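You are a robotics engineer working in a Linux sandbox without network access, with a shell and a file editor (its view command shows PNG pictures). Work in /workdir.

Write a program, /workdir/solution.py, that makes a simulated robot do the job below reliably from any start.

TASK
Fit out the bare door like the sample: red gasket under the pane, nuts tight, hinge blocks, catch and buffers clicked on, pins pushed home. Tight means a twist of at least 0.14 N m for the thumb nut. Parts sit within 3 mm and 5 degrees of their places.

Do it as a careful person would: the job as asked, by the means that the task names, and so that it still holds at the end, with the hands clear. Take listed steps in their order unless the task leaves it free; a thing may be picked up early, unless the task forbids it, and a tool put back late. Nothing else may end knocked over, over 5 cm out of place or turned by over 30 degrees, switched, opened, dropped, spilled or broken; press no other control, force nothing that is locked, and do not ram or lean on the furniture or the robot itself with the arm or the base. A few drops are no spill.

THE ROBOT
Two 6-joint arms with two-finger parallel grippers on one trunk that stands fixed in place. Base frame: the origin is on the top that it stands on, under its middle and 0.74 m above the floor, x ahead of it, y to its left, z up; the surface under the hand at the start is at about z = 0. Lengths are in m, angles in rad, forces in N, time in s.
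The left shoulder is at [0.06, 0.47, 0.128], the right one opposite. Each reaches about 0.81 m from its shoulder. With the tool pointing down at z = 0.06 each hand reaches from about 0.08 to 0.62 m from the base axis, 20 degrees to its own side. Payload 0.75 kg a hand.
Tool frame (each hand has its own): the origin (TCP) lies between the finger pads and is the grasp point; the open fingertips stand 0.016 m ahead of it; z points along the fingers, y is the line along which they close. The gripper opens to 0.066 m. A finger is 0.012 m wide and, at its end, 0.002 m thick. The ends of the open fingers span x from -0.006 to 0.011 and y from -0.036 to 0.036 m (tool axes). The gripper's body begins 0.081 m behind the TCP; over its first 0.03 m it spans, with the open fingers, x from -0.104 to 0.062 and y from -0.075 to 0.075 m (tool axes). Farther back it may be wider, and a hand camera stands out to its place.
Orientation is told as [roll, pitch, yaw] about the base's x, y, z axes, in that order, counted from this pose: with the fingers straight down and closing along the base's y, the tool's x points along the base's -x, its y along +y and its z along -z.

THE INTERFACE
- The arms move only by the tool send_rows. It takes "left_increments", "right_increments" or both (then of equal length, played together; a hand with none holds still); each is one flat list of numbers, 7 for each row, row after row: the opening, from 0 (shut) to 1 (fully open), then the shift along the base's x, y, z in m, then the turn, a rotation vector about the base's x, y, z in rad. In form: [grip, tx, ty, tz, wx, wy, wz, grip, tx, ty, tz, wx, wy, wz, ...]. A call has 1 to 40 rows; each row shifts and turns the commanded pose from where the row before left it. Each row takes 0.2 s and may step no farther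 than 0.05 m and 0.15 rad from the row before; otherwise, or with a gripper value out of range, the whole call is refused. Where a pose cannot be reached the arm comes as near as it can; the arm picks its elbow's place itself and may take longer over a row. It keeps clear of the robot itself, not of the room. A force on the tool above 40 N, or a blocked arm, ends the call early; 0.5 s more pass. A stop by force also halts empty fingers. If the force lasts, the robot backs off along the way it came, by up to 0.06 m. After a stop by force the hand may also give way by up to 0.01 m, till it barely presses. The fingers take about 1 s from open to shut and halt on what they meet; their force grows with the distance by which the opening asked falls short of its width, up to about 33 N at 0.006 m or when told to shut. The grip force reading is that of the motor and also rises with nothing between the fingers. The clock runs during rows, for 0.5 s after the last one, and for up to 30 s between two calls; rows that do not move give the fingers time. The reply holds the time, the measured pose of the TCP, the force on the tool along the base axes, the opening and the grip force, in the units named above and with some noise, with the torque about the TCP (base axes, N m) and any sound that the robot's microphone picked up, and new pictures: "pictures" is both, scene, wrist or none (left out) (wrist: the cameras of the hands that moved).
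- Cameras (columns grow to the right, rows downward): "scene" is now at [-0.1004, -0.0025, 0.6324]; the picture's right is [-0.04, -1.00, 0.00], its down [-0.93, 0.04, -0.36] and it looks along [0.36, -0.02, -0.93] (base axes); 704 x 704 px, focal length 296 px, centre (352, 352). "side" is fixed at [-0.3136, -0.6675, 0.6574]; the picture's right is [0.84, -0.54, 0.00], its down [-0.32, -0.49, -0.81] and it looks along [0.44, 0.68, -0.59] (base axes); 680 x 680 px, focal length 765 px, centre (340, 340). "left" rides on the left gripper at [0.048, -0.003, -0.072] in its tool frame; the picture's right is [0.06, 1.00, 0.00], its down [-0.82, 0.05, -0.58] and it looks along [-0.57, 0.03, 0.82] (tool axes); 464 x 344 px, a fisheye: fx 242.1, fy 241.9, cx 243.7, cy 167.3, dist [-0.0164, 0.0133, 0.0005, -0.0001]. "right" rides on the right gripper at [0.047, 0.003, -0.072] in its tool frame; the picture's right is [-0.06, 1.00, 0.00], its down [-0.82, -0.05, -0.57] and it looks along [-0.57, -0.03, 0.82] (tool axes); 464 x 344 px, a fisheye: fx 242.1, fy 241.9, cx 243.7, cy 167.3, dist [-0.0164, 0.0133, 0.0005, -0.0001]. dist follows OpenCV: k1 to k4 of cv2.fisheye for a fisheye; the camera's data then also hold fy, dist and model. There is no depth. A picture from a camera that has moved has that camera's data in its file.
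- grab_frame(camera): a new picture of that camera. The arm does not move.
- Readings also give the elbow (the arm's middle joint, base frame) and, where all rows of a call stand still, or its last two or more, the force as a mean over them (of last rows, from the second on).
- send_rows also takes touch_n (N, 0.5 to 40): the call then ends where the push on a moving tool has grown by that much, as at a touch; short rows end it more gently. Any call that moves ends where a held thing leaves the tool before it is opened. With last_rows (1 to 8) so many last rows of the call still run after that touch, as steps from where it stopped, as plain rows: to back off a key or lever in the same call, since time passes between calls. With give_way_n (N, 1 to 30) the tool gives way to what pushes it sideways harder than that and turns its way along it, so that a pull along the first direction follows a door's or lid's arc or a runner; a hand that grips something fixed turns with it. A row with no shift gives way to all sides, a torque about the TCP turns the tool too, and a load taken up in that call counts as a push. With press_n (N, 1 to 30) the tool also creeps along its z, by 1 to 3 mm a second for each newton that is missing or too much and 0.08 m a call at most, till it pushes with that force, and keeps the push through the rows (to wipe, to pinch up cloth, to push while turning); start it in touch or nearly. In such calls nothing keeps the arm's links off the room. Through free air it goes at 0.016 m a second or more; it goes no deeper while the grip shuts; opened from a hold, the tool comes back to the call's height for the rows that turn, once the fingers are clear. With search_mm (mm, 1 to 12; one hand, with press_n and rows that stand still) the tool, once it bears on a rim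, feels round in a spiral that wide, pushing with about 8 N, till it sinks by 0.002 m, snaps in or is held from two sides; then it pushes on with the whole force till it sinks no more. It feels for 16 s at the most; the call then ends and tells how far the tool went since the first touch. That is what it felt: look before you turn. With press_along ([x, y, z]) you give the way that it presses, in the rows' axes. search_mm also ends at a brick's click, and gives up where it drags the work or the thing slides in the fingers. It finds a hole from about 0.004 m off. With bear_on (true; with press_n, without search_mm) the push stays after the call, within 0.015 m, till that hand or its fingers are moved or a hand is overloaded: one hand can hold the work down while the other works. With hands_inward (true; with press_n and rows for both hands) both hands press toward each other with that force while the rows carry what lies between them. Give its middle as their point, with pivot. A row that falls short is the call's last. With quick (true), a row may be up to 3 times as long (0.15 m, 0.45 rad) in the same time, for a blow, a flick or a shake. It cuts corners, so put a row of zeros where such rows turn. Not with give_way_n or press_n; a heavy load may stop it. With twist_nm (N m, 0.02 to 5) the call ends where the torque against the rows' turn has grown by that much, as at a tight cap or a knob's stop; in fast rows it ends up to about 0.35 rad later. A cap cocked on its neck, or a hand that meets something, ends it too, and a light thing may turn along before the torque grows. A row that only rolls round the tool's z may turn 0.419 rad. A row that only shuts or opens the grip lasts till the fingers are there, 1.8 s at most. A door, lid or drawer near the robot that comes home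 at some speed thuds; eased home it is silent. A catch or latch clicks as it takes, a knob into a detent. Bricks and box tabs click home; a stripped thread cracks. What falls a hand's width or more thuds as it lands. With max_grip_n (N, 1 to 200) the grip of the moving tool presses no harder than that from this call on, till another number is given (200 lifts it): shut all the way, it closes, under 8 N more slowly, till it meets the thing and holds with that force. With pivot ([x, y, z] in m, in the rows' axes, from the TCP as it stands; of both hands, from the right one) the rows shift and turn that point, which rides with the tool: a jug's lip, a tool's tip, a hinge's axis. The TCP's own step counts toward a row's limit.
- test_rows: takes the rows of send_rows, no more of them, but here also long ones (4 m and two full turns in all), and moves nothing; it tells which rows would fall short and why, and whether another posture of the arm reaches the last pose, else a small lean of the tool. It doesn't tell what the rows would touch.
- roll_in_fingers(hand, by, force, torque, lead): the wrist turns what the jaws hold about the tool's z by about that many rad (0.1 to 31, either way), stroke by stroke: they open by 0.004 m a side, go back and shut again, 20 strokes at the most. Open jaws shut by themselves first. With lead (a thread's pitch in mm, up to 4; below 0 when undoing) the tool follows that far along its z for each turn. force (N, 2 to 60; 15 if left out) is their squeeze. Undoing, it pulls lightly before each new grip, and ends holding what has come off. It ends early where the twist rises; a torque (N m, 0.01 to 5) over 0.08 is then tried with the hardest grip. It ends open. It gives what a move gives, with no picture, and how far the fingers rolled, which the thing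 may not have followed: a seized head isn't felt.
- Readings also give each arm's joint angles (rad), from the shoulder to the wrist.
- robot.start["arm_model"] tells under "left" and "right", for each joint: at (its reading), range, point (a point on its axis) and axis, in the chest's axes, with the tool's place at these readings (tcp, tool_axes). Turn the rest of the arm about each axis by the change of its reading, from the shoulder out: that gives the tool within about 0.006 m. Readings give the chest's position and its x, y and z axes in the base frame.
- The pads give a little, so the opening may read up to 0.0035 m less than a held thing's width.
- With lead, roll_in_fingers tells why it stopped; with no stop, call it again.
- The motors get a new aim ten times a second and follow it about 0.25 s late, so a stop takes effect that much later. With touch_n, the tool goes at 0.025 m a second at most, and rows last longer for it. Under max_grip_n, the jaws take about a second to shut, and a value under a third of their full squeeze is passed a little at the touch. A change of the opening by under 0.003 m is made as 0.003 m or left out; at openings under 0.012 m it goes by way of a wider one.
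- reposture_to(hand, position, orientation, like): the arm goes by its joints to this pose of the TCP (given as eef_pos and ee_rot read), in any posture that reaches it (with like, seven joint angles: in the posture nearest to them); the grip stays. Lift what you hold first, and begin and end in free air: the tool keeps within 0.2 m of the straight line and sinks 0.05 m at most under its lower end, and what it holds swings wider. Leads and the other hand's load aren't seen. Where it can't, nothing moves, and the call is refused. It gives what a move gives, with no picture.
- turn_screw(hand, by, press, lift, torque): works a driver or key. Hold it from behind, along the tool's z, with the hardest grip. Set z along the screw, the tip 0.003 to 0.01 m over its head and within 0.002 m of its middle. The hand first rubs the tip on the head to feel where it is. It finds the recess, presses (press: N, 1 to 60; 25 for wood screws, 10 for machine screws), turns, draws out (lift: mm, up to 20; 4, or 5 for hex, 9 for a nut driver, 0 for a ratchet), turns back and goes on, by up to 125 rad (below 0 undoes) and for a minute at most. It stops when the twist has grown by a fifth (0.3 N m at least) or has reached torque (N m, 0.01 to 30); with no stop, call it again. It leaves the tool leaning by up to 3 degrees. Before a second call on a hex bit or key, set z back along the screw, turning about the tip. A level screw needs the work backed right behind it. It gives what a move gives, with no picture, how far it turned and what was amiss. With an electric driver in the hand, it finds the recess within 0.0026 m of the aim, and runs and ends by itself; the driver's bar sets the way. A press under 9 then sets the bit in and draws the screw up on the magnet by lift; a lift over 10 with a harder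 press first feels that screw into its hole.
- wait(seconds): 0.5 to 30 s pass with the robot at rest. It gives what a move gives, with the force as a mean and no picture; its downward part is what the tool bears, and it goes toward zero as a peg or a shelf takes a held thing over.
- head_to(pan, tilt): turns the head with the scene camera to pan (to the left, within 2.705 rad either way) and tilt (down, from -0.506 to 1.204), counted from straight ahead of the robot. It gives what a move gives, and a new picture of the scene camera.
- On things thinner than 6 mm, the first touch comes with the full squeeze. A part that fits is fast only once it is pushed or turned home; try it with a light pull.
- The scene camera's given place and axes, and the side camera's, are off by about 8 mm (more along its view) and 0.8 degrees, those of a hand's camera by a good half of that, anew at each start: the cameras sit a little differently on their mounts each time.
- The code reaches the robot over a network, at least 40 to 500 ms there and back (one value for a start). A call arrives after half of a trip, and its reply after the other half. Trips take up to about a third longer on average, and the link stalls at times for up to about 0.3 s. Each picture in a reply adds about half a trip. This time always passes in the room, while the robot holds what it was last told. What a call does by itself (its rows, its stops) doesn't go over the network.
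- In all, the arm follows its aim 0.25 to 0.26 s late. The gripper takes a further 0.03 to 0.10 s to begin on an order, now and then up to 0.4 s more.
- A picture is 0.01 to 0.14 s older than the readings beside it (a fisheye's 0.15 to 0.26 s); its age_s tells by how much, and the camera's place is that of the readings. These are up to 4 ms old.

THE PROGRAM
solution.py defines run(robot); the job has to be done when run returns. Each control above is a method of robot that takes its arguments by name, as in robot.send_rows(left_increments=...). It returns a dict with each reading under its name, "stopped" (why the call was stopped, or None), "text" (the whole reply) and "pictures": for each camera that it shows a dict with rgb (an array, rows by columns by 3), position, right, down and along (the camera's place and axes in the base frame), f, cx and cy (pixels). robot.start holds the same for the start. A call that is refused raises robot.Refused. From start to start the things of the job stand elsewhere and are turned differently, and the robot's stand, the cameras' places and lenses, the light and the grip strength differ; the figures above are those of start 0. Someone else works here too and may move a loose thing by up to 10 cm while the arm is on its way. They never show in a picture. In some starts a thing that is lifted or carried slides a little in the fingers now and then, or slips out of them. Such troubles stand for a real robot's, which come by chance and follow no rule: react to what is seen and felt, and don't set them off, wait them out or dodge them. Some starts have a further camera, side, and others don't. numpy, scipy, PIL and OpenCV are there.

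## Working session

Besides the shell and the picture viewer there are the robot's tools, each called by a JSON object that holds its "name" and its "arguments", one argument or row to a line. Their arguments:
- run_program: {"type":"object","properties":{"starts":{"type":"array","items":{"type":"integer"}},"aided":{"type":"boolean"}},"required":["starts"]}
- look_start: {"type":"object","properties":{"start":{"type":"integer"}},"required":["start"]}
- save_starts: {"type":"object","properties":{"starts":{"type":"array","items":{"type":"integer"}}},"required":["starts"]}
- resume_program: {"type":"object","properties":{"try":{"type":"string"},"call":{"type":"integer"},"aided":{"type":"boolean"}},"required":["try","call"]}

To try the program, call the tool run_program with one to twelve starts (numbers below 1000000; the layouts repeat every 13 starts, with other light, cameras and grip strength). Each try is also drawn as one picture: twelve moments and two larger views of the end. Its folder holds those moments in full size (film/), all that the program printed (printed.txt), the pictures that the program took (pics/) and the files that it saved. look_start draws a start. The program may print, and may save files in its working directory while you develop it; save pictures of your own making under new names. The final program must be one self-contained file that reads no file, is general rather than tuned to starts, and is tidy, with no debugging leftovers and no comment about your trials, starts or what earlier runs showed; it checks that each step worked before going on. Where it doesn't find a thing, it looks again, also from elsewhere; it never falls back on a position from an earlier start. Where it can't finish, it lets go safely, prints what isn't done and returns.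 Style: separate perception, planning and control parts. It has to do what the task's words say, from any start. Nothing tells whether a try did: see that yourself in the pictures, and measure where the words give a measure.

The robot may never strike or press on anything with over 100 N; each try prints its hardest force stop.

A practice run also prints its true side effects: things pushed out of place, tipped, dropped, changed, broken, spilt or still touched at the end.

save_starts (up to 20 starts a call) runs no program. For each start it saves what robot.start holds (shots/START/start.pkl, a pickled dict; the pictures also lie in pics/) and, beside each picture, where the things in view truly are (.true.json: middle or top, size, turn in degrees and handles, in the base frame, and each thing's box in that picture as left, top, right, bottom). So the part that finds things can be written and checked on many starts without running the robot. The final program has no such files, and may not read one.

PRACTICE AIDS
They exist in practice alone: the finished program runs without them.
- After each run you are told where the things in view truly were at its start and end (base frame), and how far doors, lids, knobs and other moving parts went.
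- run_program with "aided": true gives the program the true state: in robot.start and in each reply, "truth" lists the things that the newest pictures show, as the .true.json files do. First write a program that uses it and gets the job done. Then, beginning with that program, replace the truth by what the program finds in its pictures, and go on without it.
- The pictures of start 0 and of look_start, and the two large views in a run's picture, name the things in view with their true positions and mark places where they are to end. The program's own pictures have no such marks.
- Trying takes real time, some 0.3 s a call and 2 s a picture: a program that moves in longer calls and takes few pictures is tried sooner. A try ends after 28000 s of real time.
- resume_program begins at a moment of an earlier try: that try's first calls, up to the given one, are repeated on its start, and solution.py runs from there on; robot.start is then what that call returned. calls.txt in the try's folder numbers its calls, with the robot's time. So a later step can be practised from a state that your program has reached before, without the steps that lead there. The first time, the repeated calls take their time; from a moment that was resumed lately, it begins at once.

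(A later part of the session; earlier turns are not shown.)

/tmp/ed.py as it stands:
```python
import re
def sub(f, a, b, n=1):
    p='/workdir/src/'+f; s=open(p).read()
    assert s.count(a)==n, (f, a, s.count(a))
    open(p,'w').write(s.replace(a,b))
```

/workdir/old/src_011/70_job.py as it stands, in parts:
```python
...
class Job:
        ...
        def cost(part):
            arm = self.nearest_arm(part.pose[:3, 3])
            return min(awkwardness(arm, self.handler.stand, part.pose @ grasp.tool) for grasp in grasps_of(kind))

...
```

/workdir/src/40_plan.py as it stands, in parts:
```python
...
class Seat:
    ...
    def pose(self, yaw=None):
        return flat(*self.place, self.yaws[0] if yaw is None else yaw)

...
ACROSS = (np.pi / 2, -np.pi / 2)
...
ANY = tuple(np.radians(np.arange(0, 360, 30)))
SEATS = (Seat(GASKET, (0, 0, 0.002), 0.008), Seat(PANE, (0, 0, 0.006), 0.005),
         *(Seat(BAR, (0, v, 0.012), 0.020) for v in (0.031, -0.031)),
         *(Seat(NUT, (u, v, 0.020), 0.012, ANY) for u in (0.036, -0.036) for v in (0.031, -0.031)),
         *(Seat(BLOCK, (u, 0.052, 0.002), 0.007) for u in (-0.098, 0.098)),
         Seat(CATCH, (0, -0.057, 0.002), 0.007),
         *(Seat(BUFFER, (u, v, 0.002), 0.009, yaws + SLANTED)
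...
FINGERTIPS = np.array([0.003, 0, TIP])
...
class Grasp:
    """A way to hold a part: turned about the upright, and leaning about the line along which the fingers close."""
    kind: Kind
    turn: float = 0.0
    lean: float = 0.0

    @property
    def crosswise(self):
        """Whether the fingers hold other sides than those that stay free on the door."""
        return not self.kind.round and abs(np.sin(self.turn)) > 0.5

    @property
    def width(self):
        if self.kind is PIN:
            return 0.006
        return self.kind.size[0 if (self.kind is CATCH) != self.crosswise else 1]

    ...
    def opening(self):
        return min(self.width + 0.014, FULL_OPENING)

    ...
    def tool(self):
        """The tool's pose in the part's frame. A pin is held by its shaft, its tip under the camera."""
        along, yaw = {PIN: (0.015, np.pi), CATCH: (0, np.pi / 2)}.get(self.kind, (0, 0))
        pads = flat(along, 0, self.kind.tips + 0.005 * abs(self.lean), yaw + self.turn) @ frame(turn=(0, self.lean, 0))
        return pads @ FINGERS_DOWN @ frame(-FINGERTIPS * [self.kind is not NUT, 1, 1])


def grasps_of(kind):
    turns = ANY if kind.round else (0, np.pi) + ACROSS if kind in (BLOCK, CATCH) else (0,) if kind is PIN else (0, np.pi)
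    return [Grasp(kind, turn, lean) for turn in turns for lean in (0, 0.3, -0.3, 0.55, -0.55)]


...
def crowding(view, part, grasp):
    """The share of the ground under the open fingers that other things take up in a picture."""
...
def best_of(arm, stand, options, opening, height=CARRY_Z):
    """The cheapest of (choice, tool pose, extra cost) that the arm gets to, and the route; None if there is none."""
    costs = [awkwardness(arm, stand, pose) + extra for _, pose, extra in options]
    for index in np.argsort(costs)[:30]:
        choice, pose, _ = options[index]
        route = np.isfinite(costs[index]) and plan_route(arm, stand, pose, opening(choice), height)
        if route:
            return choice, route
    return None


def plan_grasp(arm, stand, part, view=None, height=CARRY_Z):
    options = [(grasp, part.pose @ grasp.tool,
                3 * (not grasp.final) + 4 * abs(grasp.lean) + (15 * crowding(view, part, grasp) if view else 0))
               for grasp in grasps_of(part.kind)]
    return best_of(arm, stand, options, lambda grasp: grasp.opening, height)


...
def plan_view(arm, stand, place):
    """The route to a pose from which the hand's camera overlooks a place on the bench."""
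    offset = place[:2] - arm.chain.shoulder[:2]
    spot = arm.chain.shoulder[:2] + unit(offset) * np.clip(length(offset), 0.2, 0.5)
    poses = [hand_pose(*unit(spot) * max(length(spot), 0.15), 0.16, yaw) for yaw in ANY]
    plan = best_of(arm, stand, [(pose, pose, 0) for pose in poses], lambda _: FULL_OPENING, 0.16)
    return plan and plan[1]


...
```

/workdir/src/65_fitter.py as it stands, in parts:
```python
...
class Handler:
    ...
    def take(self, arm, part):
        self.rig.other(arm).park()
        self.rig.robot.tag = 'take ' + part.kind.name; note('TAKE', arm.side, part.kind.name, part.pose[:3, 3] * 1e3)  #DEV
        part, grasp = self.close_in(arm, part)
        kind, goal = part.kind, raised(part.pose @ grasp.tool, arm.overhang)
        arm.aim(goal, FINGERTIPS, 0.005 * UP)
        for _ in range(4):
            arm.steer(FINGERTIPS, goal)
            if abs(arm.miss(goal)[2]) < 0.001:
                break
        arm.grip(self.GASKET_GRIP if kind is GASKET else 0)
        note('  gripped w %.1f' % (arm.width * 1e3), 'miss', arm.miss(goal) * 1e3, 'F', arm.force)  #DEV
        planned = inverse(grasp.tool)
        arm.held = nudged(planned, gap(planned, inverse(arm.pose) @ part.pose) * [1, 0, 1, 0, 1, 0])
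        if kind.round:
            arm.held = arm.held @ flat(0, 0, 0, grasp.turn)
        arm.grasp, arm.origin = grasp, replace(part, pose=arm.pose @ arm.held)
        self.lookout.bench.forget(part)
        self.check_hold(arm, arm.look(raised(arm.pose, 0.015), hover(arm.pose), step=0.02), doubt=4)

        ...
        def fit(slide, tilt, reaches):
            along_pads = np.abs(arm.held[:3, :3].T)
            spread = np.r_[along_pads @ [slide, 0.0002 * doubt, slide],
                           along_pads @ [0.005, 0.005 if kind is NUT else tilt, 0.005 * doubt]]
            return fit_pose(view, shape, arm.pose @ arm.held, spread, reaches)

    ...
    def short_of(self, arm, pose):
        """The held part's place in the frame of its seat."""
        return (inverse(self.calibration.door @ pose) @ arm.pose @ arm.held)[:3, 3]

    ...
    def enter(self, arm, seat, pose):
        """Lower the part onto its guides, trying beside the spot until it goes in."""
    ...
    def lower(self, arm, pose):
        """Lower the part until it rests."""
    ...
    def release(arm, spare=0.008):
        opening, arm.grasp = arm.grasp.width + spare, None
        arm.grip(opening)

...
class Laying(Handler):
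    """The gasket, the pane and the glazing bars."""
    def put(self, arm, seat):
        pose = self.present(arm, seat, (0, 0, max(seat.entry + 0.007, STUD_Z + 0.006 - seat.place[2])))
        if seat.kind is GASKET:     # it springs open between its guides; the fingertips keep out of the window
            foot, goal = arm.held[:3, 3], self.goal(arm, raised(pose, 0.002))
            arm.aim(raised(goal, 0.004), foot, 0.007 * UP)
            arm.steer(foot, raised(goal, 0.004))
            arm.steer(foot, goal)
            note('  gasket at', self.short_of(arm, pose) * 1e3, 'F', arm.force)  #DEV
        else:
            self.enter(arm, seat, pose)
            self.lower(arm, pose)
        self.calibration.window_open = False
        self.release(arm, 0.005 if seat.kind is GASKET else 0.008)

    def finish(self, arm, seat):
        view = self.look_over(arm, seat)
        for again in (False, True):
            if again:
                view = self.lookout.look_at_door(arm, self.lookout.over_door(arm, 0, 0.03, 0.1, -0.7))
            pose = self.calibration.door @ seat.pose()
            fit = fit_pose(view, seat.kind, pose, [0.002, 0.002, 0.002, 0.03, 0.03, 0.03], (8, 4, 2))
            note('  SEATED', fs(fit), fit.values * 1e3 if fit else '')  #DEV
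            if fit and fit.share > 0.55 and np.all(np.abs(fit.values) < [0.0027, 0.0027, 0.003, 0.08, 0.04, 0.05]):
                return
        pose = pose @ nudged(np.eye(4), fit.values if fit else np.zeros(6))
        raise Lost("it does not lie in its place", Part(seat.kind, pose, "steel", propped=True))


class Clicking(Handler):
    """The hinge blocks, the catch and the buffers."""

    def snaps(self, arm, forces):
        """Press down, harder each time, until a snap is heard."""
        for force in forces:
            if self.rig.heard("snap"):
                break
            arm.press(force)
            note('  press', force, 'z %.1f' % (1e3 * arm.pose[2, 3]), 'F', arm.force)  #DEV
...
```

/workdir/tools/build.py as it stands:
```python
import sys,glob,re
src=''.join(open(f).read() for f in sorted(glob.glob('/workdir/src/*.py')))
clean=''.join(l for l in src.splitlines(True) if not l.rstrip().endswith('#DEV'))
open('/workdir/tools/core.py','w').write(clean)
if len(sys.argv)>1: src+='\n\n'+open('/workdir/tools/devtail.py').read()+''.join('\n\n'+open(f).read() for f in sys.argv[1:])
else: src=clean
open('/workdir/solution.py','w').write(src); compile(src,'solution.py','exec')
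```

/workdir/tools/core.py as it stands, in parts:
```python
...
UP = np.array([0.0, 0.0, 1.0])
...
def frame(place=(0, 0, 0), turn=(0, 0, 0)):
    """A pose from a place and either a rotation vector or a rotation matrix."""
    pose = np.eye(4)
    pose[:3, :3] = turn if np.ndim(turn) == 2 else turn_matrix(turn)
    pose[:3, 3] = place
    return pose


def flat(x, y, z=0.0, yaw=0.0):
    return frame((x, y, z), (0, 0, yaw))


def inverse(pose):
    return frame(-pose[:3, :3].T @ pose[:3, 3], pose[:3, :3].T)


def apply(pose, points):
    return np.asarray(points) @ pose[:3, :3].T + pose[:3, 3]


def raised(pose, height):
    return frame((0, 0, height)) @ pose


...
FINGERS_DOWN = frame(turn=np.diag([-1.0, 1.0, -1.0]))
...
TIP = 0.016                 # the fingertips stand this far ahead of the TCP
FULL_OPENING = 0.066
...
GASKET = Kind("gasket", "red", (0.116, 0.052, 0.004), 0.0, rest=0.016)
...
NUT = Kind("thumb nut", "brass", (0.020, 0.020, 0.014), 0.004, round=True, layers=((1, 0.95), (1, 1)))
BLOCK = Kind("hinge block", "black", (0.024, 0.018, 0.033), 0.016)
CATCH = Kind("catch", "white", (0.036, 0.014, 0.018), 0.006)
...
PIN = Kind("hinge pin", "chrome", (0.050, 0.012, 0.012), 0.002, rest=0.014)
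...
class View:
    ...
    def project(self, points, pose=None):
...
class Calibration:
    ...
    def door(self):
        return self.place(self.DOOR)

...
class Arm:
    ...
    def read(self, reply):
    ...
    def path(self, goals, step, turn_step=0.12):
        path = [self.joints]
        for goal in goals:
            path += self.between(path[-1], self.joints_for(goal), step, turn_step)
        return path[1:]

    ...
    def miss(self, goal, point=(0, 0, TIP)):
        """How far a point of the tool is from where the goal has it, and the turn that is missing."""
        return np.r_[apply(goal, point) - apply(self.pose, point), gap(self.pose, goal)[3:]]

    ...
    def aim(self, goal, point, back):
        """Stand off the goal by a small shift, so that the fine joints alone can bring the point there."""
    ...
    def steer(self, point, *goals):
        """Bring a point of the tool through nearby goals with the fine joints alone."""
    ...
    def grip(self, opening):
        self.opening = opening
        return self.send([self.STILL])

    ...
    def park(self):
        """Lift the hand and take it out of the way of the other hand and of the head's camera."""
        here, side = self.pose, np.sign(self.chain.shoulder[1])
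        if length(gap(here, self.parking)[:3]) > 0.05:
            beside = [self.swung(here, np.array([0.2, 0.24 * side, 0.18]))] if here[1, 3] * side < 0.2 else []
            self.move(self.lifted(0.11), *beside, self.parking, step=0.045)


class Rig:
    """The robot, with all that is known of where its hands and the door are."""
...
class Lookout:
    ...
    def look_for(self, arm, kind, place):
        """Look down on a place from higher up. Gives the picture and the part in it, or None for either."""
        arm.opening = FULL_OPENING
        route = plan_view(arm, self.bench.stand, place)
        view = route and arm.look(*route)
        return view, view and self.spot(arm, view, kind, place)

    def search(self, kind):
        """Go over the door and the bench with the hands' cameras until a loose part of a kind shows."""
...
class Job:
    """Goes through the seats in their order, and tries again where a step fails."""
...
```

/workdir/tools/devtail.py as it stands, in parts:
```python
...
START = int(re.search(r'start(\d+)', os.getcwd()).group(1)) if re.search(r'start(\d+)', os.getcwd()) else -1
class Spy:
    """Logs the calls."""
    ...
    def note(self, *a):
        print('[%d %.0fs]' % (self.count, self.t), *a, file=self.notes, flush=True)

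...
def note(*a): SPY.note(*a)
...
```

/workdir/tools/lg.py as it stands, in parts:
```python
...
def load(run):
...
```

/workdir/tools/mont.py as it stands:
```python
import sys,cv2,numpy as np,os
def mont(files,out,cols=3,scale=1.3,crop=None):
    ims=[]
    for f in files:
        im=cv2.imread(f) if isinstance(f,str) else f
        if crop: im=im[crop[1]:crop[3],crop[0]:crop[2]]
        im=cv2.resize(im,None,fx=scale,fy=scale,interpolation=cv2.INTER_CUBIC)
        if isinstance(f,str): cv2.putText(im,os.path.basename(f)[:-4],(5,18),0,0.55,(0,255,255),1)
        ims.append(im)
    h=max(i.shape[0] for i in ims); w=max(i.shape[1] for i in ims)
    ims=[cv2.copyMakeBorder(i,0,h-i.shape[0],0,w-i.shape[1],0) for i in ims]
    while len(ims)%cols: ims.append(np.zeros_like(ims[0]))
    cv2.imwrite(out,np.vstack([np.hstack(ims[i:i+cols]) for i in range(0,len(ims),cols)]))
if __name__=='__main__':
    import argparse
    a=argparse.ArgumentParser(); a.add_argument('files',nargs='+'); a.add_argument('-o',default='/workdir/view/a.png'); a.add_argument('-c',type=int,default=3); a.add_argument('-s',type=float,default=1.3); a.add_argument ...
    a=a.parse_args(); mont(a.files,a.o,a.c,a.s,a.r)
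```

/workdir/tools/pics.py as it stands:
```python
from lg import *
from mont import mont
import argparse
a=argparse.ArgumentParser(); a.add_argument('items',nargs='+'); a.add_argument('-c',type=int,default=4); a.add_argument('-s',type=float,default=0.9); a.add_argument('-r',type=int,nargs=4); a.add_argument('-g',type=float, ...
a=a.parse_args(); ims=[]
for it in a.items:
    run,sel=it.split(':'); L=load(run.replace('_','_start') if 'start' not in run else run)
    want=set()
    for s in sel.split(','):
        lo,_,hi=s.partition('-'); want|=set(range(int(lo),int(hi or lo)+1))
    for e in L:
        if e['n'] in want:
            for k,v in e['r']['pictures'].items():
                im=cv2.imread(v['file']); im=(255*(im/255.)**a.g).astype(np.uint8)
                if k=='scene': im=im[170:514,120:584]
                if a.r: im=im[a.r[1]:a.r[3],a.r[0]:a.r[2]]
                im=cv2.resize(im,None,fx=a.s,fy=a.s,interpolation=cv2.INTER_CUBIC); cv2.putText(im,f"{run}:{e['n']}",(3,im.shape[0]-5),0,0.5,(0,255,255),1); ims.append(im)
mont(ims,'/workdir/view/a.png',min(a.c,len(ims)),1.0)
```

```bash
cd /workdir && ./py - <<'EOF'
import sys; sys.path.insert(0,'/workdir/tools')
from lg import *
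L=load('013_start38')
print([(e['n'],list(e['r']['pictures'])) for e in L if 880<e['n']<1075 and e['r']['pictures']])
EOF
./py tools/pics.py 013_38:887,1005,1047 -s 0.9 -c 3
```

```text
[(887, ['right']), (1005, ['right']), (1007, ['scene']), (1047, ['right']), (1049, ['scene']), (1051, ['right']), (1053, ['right']), (1055, ['right']), (1057, ['right']), (1059, ['right']), (1061, ['right']), (1064, ['left']), (1066, ['left']), (1068, ['left']), (1070, ['left']), (1072, ['left']), (1074, ['left'])]
```

View /workdir/view/a.png

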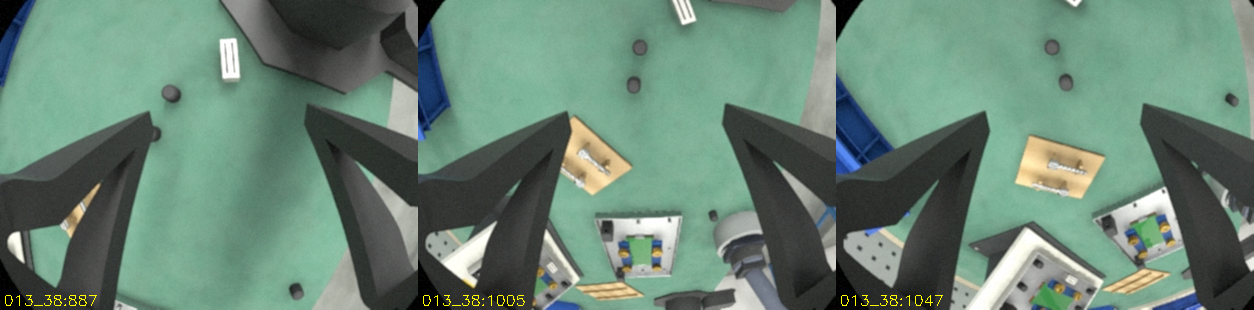

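```bash
cd /workdir && cat > /tmp/g1.py <<'EOF'
import sys,re; sys.path.insert(0,'/workdir/tools')
from lg import *
for run in sorted(glob.glob('/workdir/runs/01[0-9]_start*')):
    try: t=open(run+'/notes.txt').read()
    except: continue
    m=re.search(r'\[(\d+) \d+s\]   gasket at (\[.*?\])',t)
    if not m: continue
    n=int(m.group(1)); oh=re.search(r'OVERHANG left (\S+)',t); oh=float(oh.group(1)) if oh else 0
    L=[]; f=open(run+'/log.pkl','rb')
    while len(L)<n+3:
        L.append(pickle.load(f))
    e=L[n]; held=e['pre']['held']['left'][1]
    g=[x for x in e['r']['truth'] if 'gasket' in x['name']][0]
    print(os.path.basename(run), 'est foot', m.group(2), 'true foot %.0f'%(g['centre'][2]*1e3-4), 'tips under foot %.1f'%(16+oh-held[2,3]*1e3), 'overhang',oh, 'w after %.1f'%(L[n+1]['r']['left_grip_width']*1e3), 'dz on release %.1f'%(1e3*(L[n+1]['r']['left_eef_pos'][2]-e['r']['left_eef_pos'][2])))
EOF
./py /tmp/g1.py
```

```text
011_start2 est foot [ 0.1 -0.8  1.5] true foot 2 tips under foot 0.5 overhang 2.1 w after 57.1 dz on release -0.7
011_start20 est foot [ 0.4 -0.9  1.7] true foot 1 tips under foot 1.2 overhang 0.7 w after 57.0 dz on release -0.2
011_start21 est foot [ 0.3  0.5  1.6] true foot 1 tips under foot 0.9 overhang 1.1 w after 55.4 dz on release -0.7
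011_start22 est foot [ 0.5  0.2  1.6] true foot 2 tips under foot -2.8 overhang -1.2 w after 57.5 dz on release -0.7
011_start23 est foot [ 0.6  0.5  2.7] true foot 3 tips under foot 2.8 overhang 0.8 w after 56.0 dz on release -0.1
011_start24 est foot [-0.1 -0.9  2.0] true foot 2 tips under foot 1.6 overhang 0.2 w after 57.0 dz on release 0.2
011_start26 est foot [ 0.3  0.4  2.1] true foot 3 tips under foot 1.7 overhang 1.4 w after 57.1 dz on release -0.1
011_start27 est foot [ 0.7  0.7  1.9] true foot 1 tips under foot 1.8 overhang 2.8 w after 56.4 dz on release -0.1
012_start26 est foot [-0.3  0.0  4.1] true foot 4 tips under foot 2.3 overhang 2.0 w after 57.1 dz on release -1.7
012_start27 est foot [-0.4 -0.8  3.4] true foot 3 tips under foot 1.6 overhang 2.7 w after 57.3 dz on release -0.6
013_start29 est foot [ 0.8 -0.1  2.6] true foot 4 tips under foot 2.1 overhang -1.1 w after 35.5 dz on release -2.4
013_start30 est foot [ 0.6  0.4  0.4] true foot 0 tips under foot 1.6 overhang 0.2 w after 35.4 dz on release -0.3
013_start31 est foot [ 0.4 -0.3  1.6] true foot 2 tips under foot 1.8 overhang -0.5 w after 35.4 dz on release -0.1
013_start32 est foot [ 1.0  0.3  2.4] true foot 2 tips under foot 0.2 overhang -0.6 w after 56.6 dz on release -0.4
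013_start38 est foot [ 0.2  0.8  2.0] true foot 0 tips under foot -2.9 overhang 1.1 w after 56.6 dz on release -0.2
013_start40 est foot [ 0.2 -0.8  2.0] true foot 1 tips under foot 1.0 overhang 0.0 w after 35.5 dz on release -0.1
```

```bash
cd /workdir && cat > /tmp/e2.py <<'EOF'
import sys; sys.path.insert(0,'/tmp')
from ed import sub
sub('40_plan.py', '''    lean: float = 0.0

    @property
    def crosswise''','''    lean: float = 0.0
    skew: float = 0.0   # a further turn of the hand, which the part follows as the fingers shut

    @property
    def crosswise''')
sub('40_plan.py', '''        return min(self.width + 0.014, FULL_OPENING)''','''        return min(self.width + 0.014 + 0.016 * abs(self.skew), FULL_OPENING)''')
sub('40_plan.py', '''        pads = flat(along, 0, self.kind.tips + 0.005 * abs(self.lean), yaw + self.turn) @ frame(turn=(0, self.lean, 0))
        return pads @ FINGERS_DOWN @ frame(-FINGERTIPS * [self.kind is not NUT, 1, 1])
''','''        pads = flat(along, 0, self.kind.tips + 0.005 * abs(self.lean), yaw + self.turn + self.skew)
        return pads @ frame(turn=(0, self.lean, 0)) @ FINGERS_DOWN @ frame(-FINGERTIPS * [self.kind is not NUT, 1, 1])
''')
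sub('40_plan.py', '''    turns = ANY if kind.round else (0, np.pi) + ACROSS if kind in (BLOCK, CATCH) else (0,) if kind is PIN else (0, np.pi)
    return [Grasp(kind, turn, lean) for turn in turns for lean in (0, 0.3, -0.3, 0.55, -0.55)]
''','''    turns = ANY if kind.round else (0,) if kind is PIN else (0, np.pi) + ACROSS * (kind in (BLOCK, CATCH))
    grasps = [Grasp(kind, turn, lean) for turn in turns for lean in (0, 0.3, -0.3, 0.55, -0.55)]
    narrow = [grasp for grasp in grasps if kind is CATCH and grasp.crosswise and grasp.lean]
    return grasps + [replace(grasp, skew=skew) for grasp in narrow for skew in (0.4, -0.4)]
''')
sub('40_plan.py', '''np.argsort(costs)[:30]''','''np.argsort(costs)[:40]''')
sub('40_plan.py', '''    options = [(grasp, part.pose @ grasp.tool,
                3 * (not grasp.final) + 4 * abs(grasp.lean) + (15 * crowding(view, part, grasp) if view else 0))
               for grasp in grasps_of(part.kind)]
''','''    def cost(grasp):
        crowd = crowding(view, part, grasp) if view else 0
        return 3 * (not grasp.final) + 4 * abs(grasp.lean) + abs(grasp.skew) + 15 * crowd

    options = [(grasp, part.pose @ grasp.tool, cost(grasp)) for grasp in grasps_of(part.kind)]
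''')
sub('40_plan.py', '''    plan = best_of(arm, stand, [(pose, pose, 0) for pose in poses], lambda _: FULL_OPENING, 0.16)
''','''    options = [(pose, pose, 60 * max(apply(inverse(pose), place)[0], 0)) for pose in poses]     # it sees little behind
    plan = best_of(arm, stand, options, lambda _: FULL_OPENING, 0.16)
''')
sub('65_fitter.py', '''            if abs(arm.miss(goal)[2]) < 0.001:
                break
''','''            if arm.miss(goal)[2] > -0.001:
                break
''')
sub('65_fitter.py', '''        planned = inverse(grasp.tool)
''','''        planned = inverse(replace(grasp, skew=0).tool)
''')
sub('65_fitter.py', '''        if seat.kind is GASKET:     # it springs open between its guides; the fingertips keep out of the window
            foot, goal = arm.held[:3, 3], self.goal(arm, raised(pose, 0.002))
            arm.aim(raised(goal, 0.004), foot, 0.007 * UP)
            arm.steer(foot, raised(goal, 0.004))
            arm.steer(foot, goal)
            note('  gasket at', self.short_of(arm, pose) * 1e3, 'F', arm.force)  #DEV
        else:
            self.enter(arm, seat, pose)
            self.lower(arm, pose)
        self.calibration.window_open = False
        self.release(arm, 0.005 if seat.kind is GASKET else 0.008)
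''','''        self.calibration.window_open = False
        if seat.kind is GASKET:
            self.spring_in(arm, pose)
        else:
            self.enter(arm, seat, pose)
            self.lower(arm, pose)
            self.release(arm)

    def spring_in(self, arm, pose):
        """Let the gasket spring open between its guides. In the window, the opening fingers would catch the door."""
        foot = arm.held[:3, 3]
        goal = self.goal(arm, raised(pose, 0.0035 + np.clip(TIP + arm.overhang - foot[2], 0, 0.0025)))
        arm.aim(raised(goal, 0.004), foot, 0.007 * UP)
        arm.steer(foot, raised(goal, 0.004))
        arm.steer(foot, goal)
        note('  gasket at', self.short_of(arm, pose) * 1e3, 'F', arm.force)  #DEV
        self.release(arm, 0.005)
        wide = arm.opening
        for _ in range(6):
            if arm.width > wide - 0.01:
                return
            note('  CAUGHT w %.1f' % (arm.width * 1e3), arm.miss(goal) * 1e3)  #DEV
            arm.grip(self.GASKET_GRIP - 0.002)
            arm.steer(foot, raised(arm.pose, 0.003))
            arm.grip(wide)
''')
EOF
python3 /tmp/e2.py && cat > exp/k2.py <<'EOF'
real_run = run


def run(robot):
    """gasket (forced low on start 31), then the catch passed over"""
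    global SPY
    SPY = Spy(robot)
    try:
        rig = Rig(SPY); SPY.rig = rig
        job = Job(rig)
        if START == 31:
            clip = np.clip
            old = Laying.spring_in
            Laying.spring_in = lambda self, arm, pose: old(self, arm, raised(pose, -0.0055))
        for seat in SEATS[:2]:
            job.fit(seat)
        job.fit(SEATS[10])
        for arm in rig.arms: arm.park()
        right = rig.arms[0]
        for place in ((0.132, -0.361, 0), (0.03, -0.08, 0), (0.0, -0.35, 0)):
            view, part = job.lookout.look_for(right, NUT, np.array(place))
            note('look', place, view and view.project(np.array(place)), part and part.pose[:3, 3] * 1e3)
        right.park()
    except Exception:
        note(traceback.format_exc())
    note('END')
EOF
python3 tools/build.py exp/k2.py
```

```text
(no output)
```

{"name": "run_program", "arguments": {
  "starts": [31,38],
  "aided": true
}}

```text
start 31: the program ran to its end; ended at 267 s after 150 calls; force stops 0; side effects: none; picture: runs/015_start31/film.png
truly, at the start (base frame, m): bare housing door middle [0.158, -0.026, 0.016], turned -102.0 degrees; window gasket middle [0.163, 0.233, 0.018], turned -89.0 degrees; laser window pane middle [0.247, 0.234, 0.019], turned -89.0 degrees; glazing bar middle [-0.01, 0.268, 0.004], turned -103.0 degrees; glazing bar middle [0.066, 0.194, 0.004], turned -116.0 degrees; hinge pin middle [0.239, -0.252, 0.02], turned 99.0 degrees; hinge pin middle [0.279, -0.259, 0.02], turned 87.0 degrees; thumb nut middle [0.027, -0.113, 0.007], turned -99.0 degrees; thumb nut middle [0.01, -0.215, 0.007], turned -74.0 degrees; thumb nut middle [0.046, -0.283, 0.007], turned -98.0 degrees; thumb nut middle [0.044, -0.34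, 0.007], turned -54.0 degrees; hinge block middle [0.137, -0.194, 0.016], turned -62.0 degrees; hinge block middle [0.185, -0.303, 0.016], turned -100.0 degrees; magnetic catch middle [0.149, -0.367, 0.009], turned -80.0 degrees; rubber buffer middle [0.052, -0.194, 0.009], turned -73.0 degrees; rubber buffer middle [0.039, -0.149, 0.009], turned -84.0 degrees
truly, at the end (base frame, m): bare housing door middle [0.158, -0.026, 0.016], turned -102.0 degrees; window gasket middle [0.158, -0.026, 0.004], turned -102.0 degrees; laser window pane middle [0.158, -0.026, 0.009], turned -102.0 degrees; glazing bar middle [-0.01, 0.268, 0.004], turned -103.0 degrees; glazing bar middle [0.066, 0.194, 0.004], turned -116.0 degrees; hinge pin middle [0.239, -0.252, 0.02], turned 99.0 degrees; hinge pin middle [0.279, -0.259, 0.02], turned 87.0 degrees; thumb nut middle [0.027, -0.113, 0.007], turned -99.0 degrees; thumb nut middle [0.01, -0.215, 0.007], turned -74.0 degrees; thumb nut middle [0.046, -0.283, 0.007], turned -98.0 degrees; thumb nut middle [0.044, -0.34, 0.007], turned -54.0 degrees; hinge block middle [0.137, -0.194, 0.016], turned -62.0 degrees; hinge block middle [0.185, -0.303, 0.016], turned -100.0 degrees; magnetic catch middle [0.102, -0.014, 0.011], turned -101.0 degrees; rubber buffer middle [0.052, -0.194, 0.009], turned -73.0 degrees; rubber buffer middle [0.039, -0.149, 0.009], turned -84.0 degrees

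start 38: the program ran to its end; ended at 359 s after 238 calls; force stops 0; side effects: none; picture: runs/015_start38/film.png
truly, at the start (base frame, m): bare housing door middle [0.198, 0.048, 0.016], turned -94.0 degrees; window gasket middle [0.261, 0.327, 0.018], turned -67.0 degrees; laser window pane middle [0.339, 0.36, 0.019], turned -67.0 degrees; glazing bar middle [0.127, 0.271, 0.004], turned -88.0 degrees; glazing bar middle [0.057, 0.183, 0.004], turned -72.0 degrees; hinge pin middle [0.234, -0.192, 0.02], turned 134.0 degrees; hinge pin middle [0.272, -0.176, 0.02], turned 122.0 degrees; thumb nut middle [0.081, -0.096, 0.007], turned -68.0 degrees; thumb nut middle [0.026, -0.106, 0.007], turned -104.0 degrees; thumb nut middle [0.036, -0.185, 0.007], turned -86.0 degrees; thumb nut middle [0.049, -0.336, 0.007], turned -88.0 degrees; hinge block middle [0.152, -0.194, 0.016], turned -103.0 degrees; hinge block middle [0.151, -0.24, 0.016], turned -102.0 degrees; magnetic catch middle [0.132, -0.361, 0.009], turned -71.0 degrees; rubber buffer middle [0.063, -0.058, 0.009], turned -107.0 degrees; rubber buffer middle [-0.006, -0.155, 0.009], turned -62.0 degrees
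truly, at the end (base frame, m): bare housing door middle [0.201, 0.049, 0.016], turned -94.0 degrees; window gasket middle [0.201, 0.049, 0.004], turned -94.0 degrees; laser window pane middle [0.201, 0.048, 0.009], turned -95.0 degrees; glazing bar middle [0.127, 0.271, 0.004], turned -88.0 degrees; glazing bar middle [0.057, 0.183, 0.004], turned -72.0 degrees; hinge pin middle [0.234, -0.192, 0.02], turned 134.0 degrees; hinge pin middle [0.272, -0.176, 0.02], turned 122.0 degrees; thumb nut middle [0.081, -0.096, 0.007], turned -68.0 degrees; thumb nut middle [0.026, -0.106, 0.007], turned -104.0 degrees; thumb nut middle [0.036, -0.185, 0.007], turned -86.0 degrees; thumb nut middle [0.049, -0.336, 0.007], turned -88.0 degrees; hinge block middle [0.152, -0.194, 0.016], turned -103.0 degrees; hinge block middle [0.151, -0.24, 0.016], turned -102.0 degrees; magnetic catch middle [0.144, 0.053, 0.011], turned -96.0 degrees; rubber buffer middle [0.063, -0.058, 0.009], turned -107.0 degrees; rubber buffer middle [-0.006, -0.155, 0.009], turned -62.0 degrees
The catch at (0, -57) mm on the door: it does not go in.
```

```bash
cd /workdir && for s in 31 38; do echo == $s; sed -n '/TAKE left gasket/,$p' runs/015_start$s/notes.txt | grep -v "dip\|door ok" | cut -c1-220; done
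```

```text
== 31
[42 88s] TAKE left gasket [ 163.0  230.0   16.0]
[44 94s]   locate gasket wood sur 1 share 1.00 63/63 65/65 30/30 [ -0.2   1.2  -0.0   0.0   0.0 -10.5]
[45 94s]   grasp turn 180 lean 0.0 crowd 0.00 1
[46 96s]   locate gasket wood sur 1 share 1.00 59/59 62/62 30/30 [-0.3  0.3  0.0  0.0  0.0 -0.4]
[49 101s]   > send_rows STOP:stopped in row 1 (left hand): the held thing left the tool; the commanded pose is now the measured one stopped in row 1 (left hand): the held thing left the tool; the commanded pose is now th
[49 101s]   gripped w 33.6 miss [-0.8 -1.7  2.0 -7.7  0.0 -6.3] F [ 0.4 -2.0 -0.7]
[50 103s]   held | sur 0 share 0.99 [ 0.4 -0.3 -0.1 -0.7  6.2 -0.6] | sur 0 share 1.00 [ 0.9 -0.3  0.2 -0.5  8.9 -0.9] w 34.6
[51 103s] PLACE left gasket at (0, 0) mm on the door
[53 108s]   held | sur 2 share 1.00 [-0.2  0.0  0.2  0.0 -2.8  0.4] | sur 0 share 0.99 [-1.5  0.0 -0.4  0.2 -9.7  0.9] w 34.6
[54 110s]   held | sur 2 share 1.00 [-0.1  0.0  0.2  1.6 -6.0  0.9] | sur 0 share 0.99 [-0.7  0.0 -0.1  1.5 -9.9  1.1] w 34.6
[57 114s]   gasket at [ 0.2 -0.1  7.6] F [-0.8  2.0  8.5]
[58 120s]   CAUGHT w 35.4 [-0.2 -0.1 -1.9 -2.8  2.1 -4.8]
[61 127s]   CAUGHT w 35.4 [-0.3 -0.6 -2.1 -3.5 -0.7 -2.8]
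[64 135s]   CAUGHT w 35.4 [-0.2 -0.7 -2.6 -2.0 -3.1 -0.8]
[67 144s]   CAUGHT w 35.4 [-0.2 -0.7 -3.2 -2.3 -4.1 -0.7]
[71 150s]   SEATED sur 0 share 0.96 65/65 62/63 25/30 [ -0.1  -0.3  -0.4 -10.1  15.9  -0.8]
[71 150s] TAKE left pane [ 247.5  231.5   16.0]
[73 154s]   locate pane wood sur 0 share 0.70 23/60 62/62 22/30 [-0.2  2.4 -0.0  0.0  0.0 -5.9]
[74 154s]   grasp turn 180 lean 0.0 crowd 0.02 1
[75 156s]   locate pane wood sur 0 share 0.83 49/60 63/63 15/30 [-0.1 -0.6 -0.0  0.0  0.0 -0.4]
[78 160s]   gripped w 50.9 miss [ 0.8 -0.4  0.9  4.5 -3.4 10.3] F [ 0.6  0.3  2.8]
[79 162s]   held | sur 1 share 0.86 [-1.0 -0.3  0.1  0.4 -3.0  3.7] | sur 0 share 0.87 [-1.7 -0.4 -0.5  0.7 -6.5  4.0] w 50.9
[80 162s] PLACE left pane at (0, 0) mm on the door
[82 167s]   held | sur 2 share 0.95 [ 0.1  0.0 -0.2 -4.6  0.9 -0.2] | sur 1 share 0.95 [-0.2 -0.0 -0.8 -5.1 -1.1 -0.2] w 50.9
[83 169s]   held | sur 0 share 0.99 [-0.1 -0.0  0.0  2.7 -1.1  0.6] | sur 0 share 1.00 [-0.5 -0.0 -0.2  3.0 -3.0  0.6] w 50.9
[86 173s]   enter [ 0.0  0.0] at [-0.2  0.5  1.8] tilt [ 4.0 -3.0  1.2] F [  0.7   1.6  10.0]
[87 174s]   lower [-0.3  0.5  1.8] F [-1.3  9.7  7.6]
[89 178s]   SEATED sur 0 share 0.85 59/64 61/61 12/30 [-0.9 -0.4 -0.7 -2.4  3.3 -3.8]
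[90 184s] TAKE right catch [ 146.6 -369.3    0.0]
[98 190s]   locate catch mat sur 0 share 1.00 51/51 20/20 51/51 20/20 [ 0.1  0.3  0.0  0.0  0.0 -2.4]
[106 190s]   grasp turn -90 lean 0.3 crowd 0.00 1
[107 194s]   locate catch mat sur 1 share 1.00 51/51 20/20 51/51 20/20 [ 0.1  0.2  0.0  0.0  0.0 -2.7]
[110 198s]   gripped w 13.0 miss [-0.1  0.6  0.8 -4.2  5.0  2.2] F [ 0.3 -0.2  2.5]
[111 200s]   held | sur 3 share 1.01 [ 1.6 -0.6 -0.6  0.3 17.5  5.9] | sur 1 share 1.01 [ 1.4 -0.6 -0.7  0.2 34.4  6.2] w 13.0
[111 200s] PLACE right catch at (30, 0) mm on the door
[114 205s]   held | sur 2 share 0.98 [ 0.1  0.1 -0.2 -0.4  4.0  4.9] | sur 1 share 0.94 [ 0.4  0.1 -1.9 -0.8  4.3  4.9] w 13.0
[115 207s]   held | sur 1 share 0.98 [ 0.0 -0.0 -0.2  0.2  3.5 -1.3] | sur 0 share 0.94 [ 0.3 -0.0 -1.7 -0.6  3.9 -0.5] w 13.0
[116 208s]   lower [-0.4  1.1 18.8] F [ 0.2  0.7  1.9]
[117 209s]   lower [  0.5   0.9  10.7] F [ 0.1  1.6  1.7]
[118 211s]   lower [ 0.7 -1.1  4.8] F [-0.5  0.7  1.0]
[119 212s]   lower [-0.2 -0.2 -1.1] F [ 0.8 -1.7  4.1]
[121 214s] TAKE right catch [151.5 -55.9  12.0]
[125 219s]   locate catch green sur 1 share 1.00 51/51 45/45 51/51 20/20 25/25 [-0.3 -0.9 -0.0  0.0  0.0 -7.7]
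[126 219s]   grasp turn 180 lean 0.0 crowd 0.29 1
[127 221s]   locate catch green sur 0 share 1.00 51/51 25/25 20/20 51/51 20/20 25/25 [-0.4 -0.1 -0.0  0.0  0.0 -6.0]
[130 225s]   gripped w 34.9 miss [-0.1  0.2  0.8  2.1 -9.8 -3.1] F [-0.7  1.5  5.2]
[131 227s]   held | sur 1 share 0.48 [-0.6 -0.4 -0.0  1.6 -0.1  4.5] | sur 7 share 0.79 [  -0.0   -3.2   -8.3 -222.1   -2.0    5.2] w 34.9
[132 227s] PLACE right catch at (0, -57) mm on the door
[134 229s]   held | sur 2 share 0.32 [-0.0  0.3 -0.2 -1.5  0.3  0.6] | sur 0 share 0.32 [  0.0   0.6  -0.3 -10.7  -0.6  -1.1] w 34.9
[135 231s]   held | sur 2 share 0.38 [ 0.0 -0.0  0.0 -0.1  4.5  5.6] | sur 4 share 0.41 [ -0.0  -0.5  -0.2 -30.8   5.6   8.3] w 34.9
[138 234s]   enter [ 0.0  0.0] at [ 0.6  0.6  1.0] tilt [ 1.0 -2.9 -3.4] F [ 0.0 -0.3  4.6]
[139 237s]   > send_rows  heard: snap
[139 237s]   press 15 z 25.3 F [ 0.4 -3.7 16.3]
[140 239s]   relaxed [ 0.4  0.6  0.1] F [ 1.1  0.6  3.0]
[145 254s]   locate thumb nut mat sur 0 share 1.00 7/7 1/1 5/5 8/8 10/10 8/8 [ 0.1  0.2  0.0  0.0  0.0 -0.0]
[145 254s] look (0.132, -0.361, 0) [ 317.4   70.1] [  46.2 -282.7    0.0]
[147 257s]   locate thumb nut mat sur 0 share 1.00 8/8 5/5 7/7 8/8 8/8 8/8 [ 0.2 -0.2  0.0  0.0  0.0 -0.0]
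[147 257s] look (0.03, -0.08, 0) [ 187.9   92.2] [  27.0 -113.1    0.0]
[149 259s]   locate thumb nut mat sur 0 share 1.00 6/6 6/6 8/8 8/8 8/8 8/8 [-0.1  0.3  0.0  0.0  0.0  0.0]
[149 259s] look (0.0, -0.35, 0) [ 314.0   68.3] [  42.7 -339.5    0.0]
[150 267s] END
== 38
[44 94s] TAKE left gasket [ 263.0  328.5   16.0]
[46 99s]   locate gasket wood sur 0 share 0.99 66/66 16/17 66/66 30/30 [-0.5  0.4 -0.0  0.0  0.0  6.8]
[47 99s]   grasp turn 180 lean 0.0 crowd 0.05 1
[48 101s]   locate gasket wood sur 1 share 1.00 61/61 63/63 30/30 [ 0.2 -0.3  0.0  0.0  0.0 -0.6]
[52 106s]   gripped w 34.3 miss [-1.1 -0.1 -0.9  0.5  5.6 -1.6] F [-3.1  2.6  1.3]
[53 108s]   held | sur 1 share 0.97 [ 0.5 -0.2  0.2  2.1 -3.6  3.7] | sur 0 share 1.00 [ 1.4 -0.2  0.9  2.1  0.2  3.6] w 34.3
[54 108s] PLACE left gasket at (0, 0) mm on the door
[56 114s]   held | sur 0 share 0.98 [ 0.0  0.1 -0.0 -1.0 -0.8  0.1] | sur 0 share 1.00 [ 0.4  0.1  0.3 -1.2  0.7  0.1] w 34.3
[57 115s]   held | sur 1 share 0.99 [-0.0  0.0  0.1  1.4 -3.6  0.2] | sur 0 share 1.00 [ 0.5  0.0  0.5  1.7 -2.0  0.2] w 34.3
[60 119s]   gasket at [ 0.6 -0.3  3.3] F [-1.2 -0.9  2.2]
[62 123s]   SEATED sur 0 share 1.00 64/64 62/62 30/30 [-0.7  0.1 -0.1 -6.8  9.4  2.1]
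[62 123s] TAKE left pane [ 341.4  362.0   16.0]
[64 127s]   locate pane wood sur 0 share 1.00 65/65 66/66 30/30 [-0.1  0.0 -0.0  0.0  0.0  4.6]
[65 127s]   grasp turn 180 lean 0.0 crowd 0.02 1
[66 129s]   locate pane wood sur 0 share 1.00 63/63 65/65 30/30 [ 0.2 -0.1 -0.0  0.0  0.0 -1.1]
[69 133s]   gripped w 51.1 miss [ 0.4 -0.1  1.5 -3.4 -1.2 -1.3] F [ 0.2  0.3  4.3]
[70 135s]   held | sur 1 share 0.91 [-1.0 -0.2  0.2  0.6 -6.0  1.8] | sur 0 share 0.90 [-1.6 -0.2 -0.2  0.4 -9.0  1.9] w 51.1
[71 135s] PLACE left pane at (0, 0) mm on the door
[73 141s]   held | sur 1 share 0.86 [ 0.0  0.0 -0.1 -1.7  0.5 -2.2] | sur 0 share 0.87 [-0.2  0.0 -0.4 -1.7 -1.2 -2.2] w 51.1
[74 142s]   held | sur 0 share 0.87 [ 0.0 -0.0 -0.0 -1.3 -0.5  0.4] | sur 0 share 0.87 [-0.1 -0.0 -0.1 -1.2 -1.0  0.4] w 51.1
[76 145s]   enter [ 0.0  0.0] at [-0.7  0.3  2.2] tilt [-1.0  4.1  3.5] F [ 0.4  0.7  4.7]
[77 146s]   lower [-0.8  0.3  2.2] F [-0.2  1.6 10.9]
[79 150s]   SEATED sur 0 share 0.87 65/65 63/63 10/30 [-0.4 -0.5 -0.7  2.6  1.1 -1.0]
[80 156s] TAKE right catch [ 133.2 -361.8    0.0]
[90 163s]   locate catch mat sur 6 share 1.00 51/51 20/20 101/101 20/20 [  1.0   2.2   0.0   0.0   0.0  22.5]
[101 163s]   grasp turn -90 lean 0.3 crowd 0.01 1
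[102 166s]   locate catch mat sur 0 share 1.00 51/51 20/20 51/51 20/20 [-0.2 -0.0  0.0  0.0  0.0  0.2]
[105 171s]   gripped w 12.9 miss [ 0.9  1.0  1.8  9.1  2.3  4.2] F [ 2.6  1.6 -0.2]
[106 173s]   held | sur 3 share 1.00 [  0.7   0.2   0.3  -2.9  28.6 -14.2] | sur 2 share 1.10 [ -0.8   0.1   2.9  -4.9 107.6 -18.2] w 12.9
[106 173s]   SLID
[106 173s] PLACE right catch at (30, 0) mm on the door
[109 179s]   held | sur 4 share 0.97 [ 0.0  0.0 -0.3  4.1 -6.9 -0.5] | sur 0 share 0.95 [  0.7   0.1  -2.8  -0.8 -28.2   0.5] w 12.9
[110 181s]   held | sur 3 share 0.98 [ 0.0  0.1 -0.4  0.8 -5.0  1.2] | sur 1 share 0.94 [  0.8   0.1  -3.0  -3.4 -24.2   3.7] w 12.9
[111 182s]   lower [  1.2   0.5  18.7] F [-2.2 -9.4  0.3]
[112 183s]   lower [-0.6  0.4 10.4] F [-0.8 -3.8  0.5]
[113 185s]   lower [ 0.6 -1.0  4.6] F [ 0.2 -0.2  1.7]
[114 186s]   lower [ 0.5 -0.4  0.4] F [ 1.6  3.8  8.4]
[115 187s]   lower [ 0.9 -0.2  0.2] F [ 1.5  6.5  9.3]
[119 196s] TAKE left catch [ 199.2   19.7   12.0]
[121 201s]   locate catch green sur 0 share 1.00 51/51 45/45 51/51 20/20 25/25 [-0.9  0.6  0.0  0.0  0.0 14.5]
[122 201s]   grasp turn 180 lean 0.0 crowd 0.20 1
[123 203s]   locate catch green sur 0 share 1.00 51/51 25/25 20/20 51/51 20/20 25/25 [-0.1  0.1  0.0  0.0  0.0 -3.4]
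[126 208s]   gripped w 34.7 miss [ 0.2 -1.9  2.6 -8.3 -5.9  3.4] F [-0.4  0.6  2.1]
[127 209s]   held | sur 1 share 0.49 [-0.3 -1.0  0.4  1.0  0.2  6.9] | sur 3 share 0.92 [  0.0   1.3   5.3 119.6  -3.1   5.0] w 34.7
[127 209s]   SLID
[128 209s] PLACE left catch at (0, -57) mm on the door
[130 212s]   held | NONE  | sur 3 share 0.28 [  0.1   5.8   2.0 -71.3   1.9   1.0] w 34.7
[131 214s]   held | sur 0 share 0.26 [-0.0  0.1 -0.0 -0.1  0.1  0.1] | sur 6 share 0.69 [  -0.0   -2.9   -4.0 -263.1    5.5    4.6] w 34.7
[136 220s]   enter [ 0.0  0.0] at [-1.2  0.1 11.8] tilt [ 8.9  9.7  4.2] F [-4.8  9.8 26.1]
[137 221s]   held | sur 0 share 0.23 [ 0.0  0.0 -0.0 -0.0 -2.0 -3.3] | sur 4 share 0.68 [  -0.0   -3.1   -4.4 -197.1   -1.5   -4.2] w 34.7
[142 226s]   enter [ 0.0  0.0] at [-1.3 -2.5  9.3] tilt [ 11.4 -16.0   3.1] F [  3.4  13.0  25.3]
[148 234s]   FELT error -2.9
[154 240s]   enter [ 0.0  0.0] at [-0.9  2.7  6.9] tilt [-3.5 17.4 -1.1] F [-6.0  8.8 17.3]
[157 244s]   enter [ 1.1  0.0] at [-0.5  0.3  7.0] tilt [-6.1 35.5  1.3] F [-6.3  5.5 16.3]
[160 248s]   enter [-1.0  0.5] at [-0.7 -0.5  7.3] tilt [-5.2 35.5 -0.5] F [-4.0  7.6 13.1]
[163 251s]   enter [ 0.7 -0.8] at [-0.9 -1.1  7.2] tilt [-3.1 36.5  1.7] F [-4.9  4.2 11.0]
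[164 252s]   held | sur 1 share 0.30 [ 0.0  0.1 -0.0 -0.1 -3.1 -5.0] | sur 4 share 0.68 [  -0.0   -2.9   -4.0 -199.8   -2.2   -5.0] w 34.7
[169 258s]   enter [-0.3  1.1] at [-0.7 -1.4 11.4] tilt [ 7.9 -2.4 -0.1] F [  3.2   7.8  25.1]
[173 263s]   enter [-0.2 -1.1] at [-1.4 -0.8  6.1] tilt [  6.6 -13.1  -0.5] F [  2.3  10.3  25.8]
[176 267s]   enter [ 0.6  0.9] at [-1.0  2.3  6.0] tilt [ -2.8 -17.9  -2.3] F [  0.7  10.0  28.9]
[179 271s]   enter [ 2.0  0.0] at [ 0.0  1.9  6.5] tilt [-13.0  15.3   6.1] F [-0.8  2.8 21.0]
[182 274s]   enter [-1.8  0.9] at [-0.1  1.5  6.3] tilt [-2.2 22.0  2.2] F [-2.8 11.8 24.6]
[183 276s]   held | sur 1 share 0.50 [ 0.0 -0.1 -0.3 -1.1 -2.2 -2.3] | sur 2 share 0.57 [  -0.0   -3.8   -3.2 -149.5   -1.8   -1.2] w 34.7
[186 280s]   enter [ 1.3 -1.5] at [ 1.0 -1.8  6.3] tilt [-1.0  0.1 -0.4] F [-2.1  5.2 15.4]
[189 283s]   enter [-0.5  1.9] at [-1.5  0.7  6.5] tilt [ 13.3 -21.1  -3.6] F [-0.4  2.7 12.7]
[192 287s]   enter [-0.4 -2.0] at [ 0.1 -2.2  6.2] tilt [ 5.7 -4.9 -0.5] F [-2.2  4.4 11.2]
[195 290s]   enter [ 1.2  1.6] at [ 0.4  1.7  6.2] tilt [  4.2 -25.8  -0.5] F [-1.9  6.3 14.6]
[198 294s]   enter [-1.8 -1.0] at [-2.3 -1.6  6.5] tilt [ 16.4 -11.0   0.8] F [-2.1  8.5 18.9]
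[198 294s] TROUBLE it does not go in
[200 296s]   held | sur 6 share 0.37 [ 0.0  0.5 -0.5 -1.6 -0.8 -0.7] | sur 8 share 0.90 [  -0.0   -6.8   -2.9 -345.7   -1.4   -2.5] w 34.7
[200 296s]   SLID
[202 296s] PLACE left catch at (0, -57) mm on the door
[205 299s]   held | sur 0 share 0.43 [ 0.0 -0.0  0.0  0.0  0.4  0.7] | sur 0 share 0.43 [ 0.0 -0.0  0.0  0.1  0.4  0.9] w 34.7
[206 301s]   held | sur 0 share 0.66 [-0.0  0.0 -0.0 -0.4  0.6  0.5] | sur 0 share 0.66 [  0.0  -0.2  -0.2 -13.7   0.5   0.4] w 34.7
[211 307s]   enter [ 0.0  0.0] at [-0.4  1.1 13.2] tilt [ 6.7 -4.6 -1.0] F [-5.2 14.1 30.3]
[212 308s]   held | sur 0 share 0.52 [-0.0  0.0 -0.0 -0.4  0.7  1.6] | sur 0 share 0.52 [  0.0  -0.2  -0.3 -17.3   0.7   2.0] w 34.7
[218 315s]   enter [ 0.0  0.0] at [ 0.3 -0.4  2.9] tilt [ 0.8 -1.0  4.0] F [  2.2   5.0  12.4]
[219 317s]   press 15 z 18.5 F [  1.6   5.0  16.8]
[220 319s]   press 21 z 18.4 F [  1.5   6.8  21.2]
[221 322s]   relaxed [ 1.5 -0.5  2.3] F [ 2.0  1.4  1.9]
[227 329s]   > send_rows  heard: snap
[229 333s]   pressed from above True [ 1.1 -1.7 -0.7 -8.4  0.9 -7.1]
[233 345s]   locate thumb nut mat NONE [ 0.0  0.0  0.0  0.0  0.0  0.0]
[233 345s] look (0.132, -0.361, 0) [ 322.9   65.4] None
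[235 348s]   locate thumb nut mat sur 0 share 1.00 7/7 5/5 8/8 8/8 10/10 6/6 [-0.1 -0.1  0.0  0.0  0.0 -0.0]
[235 348s] look (0.03, -0.08, 0) [ 185.7   92.6] [  28.6 -105.3    0.0]
[237 350s]   locate thumb nut mat sur 0 share 1.00 8/8 9/9 3/3 9/9 8/8 8/8 [-0.3  0.2  0.0  0.0  0.0 -0.0]
[237 350s] look (0.0, -0.35, 0) [ 316.1   67.7] [  49.7 -335.3    0.0]
[238 359s] END
```

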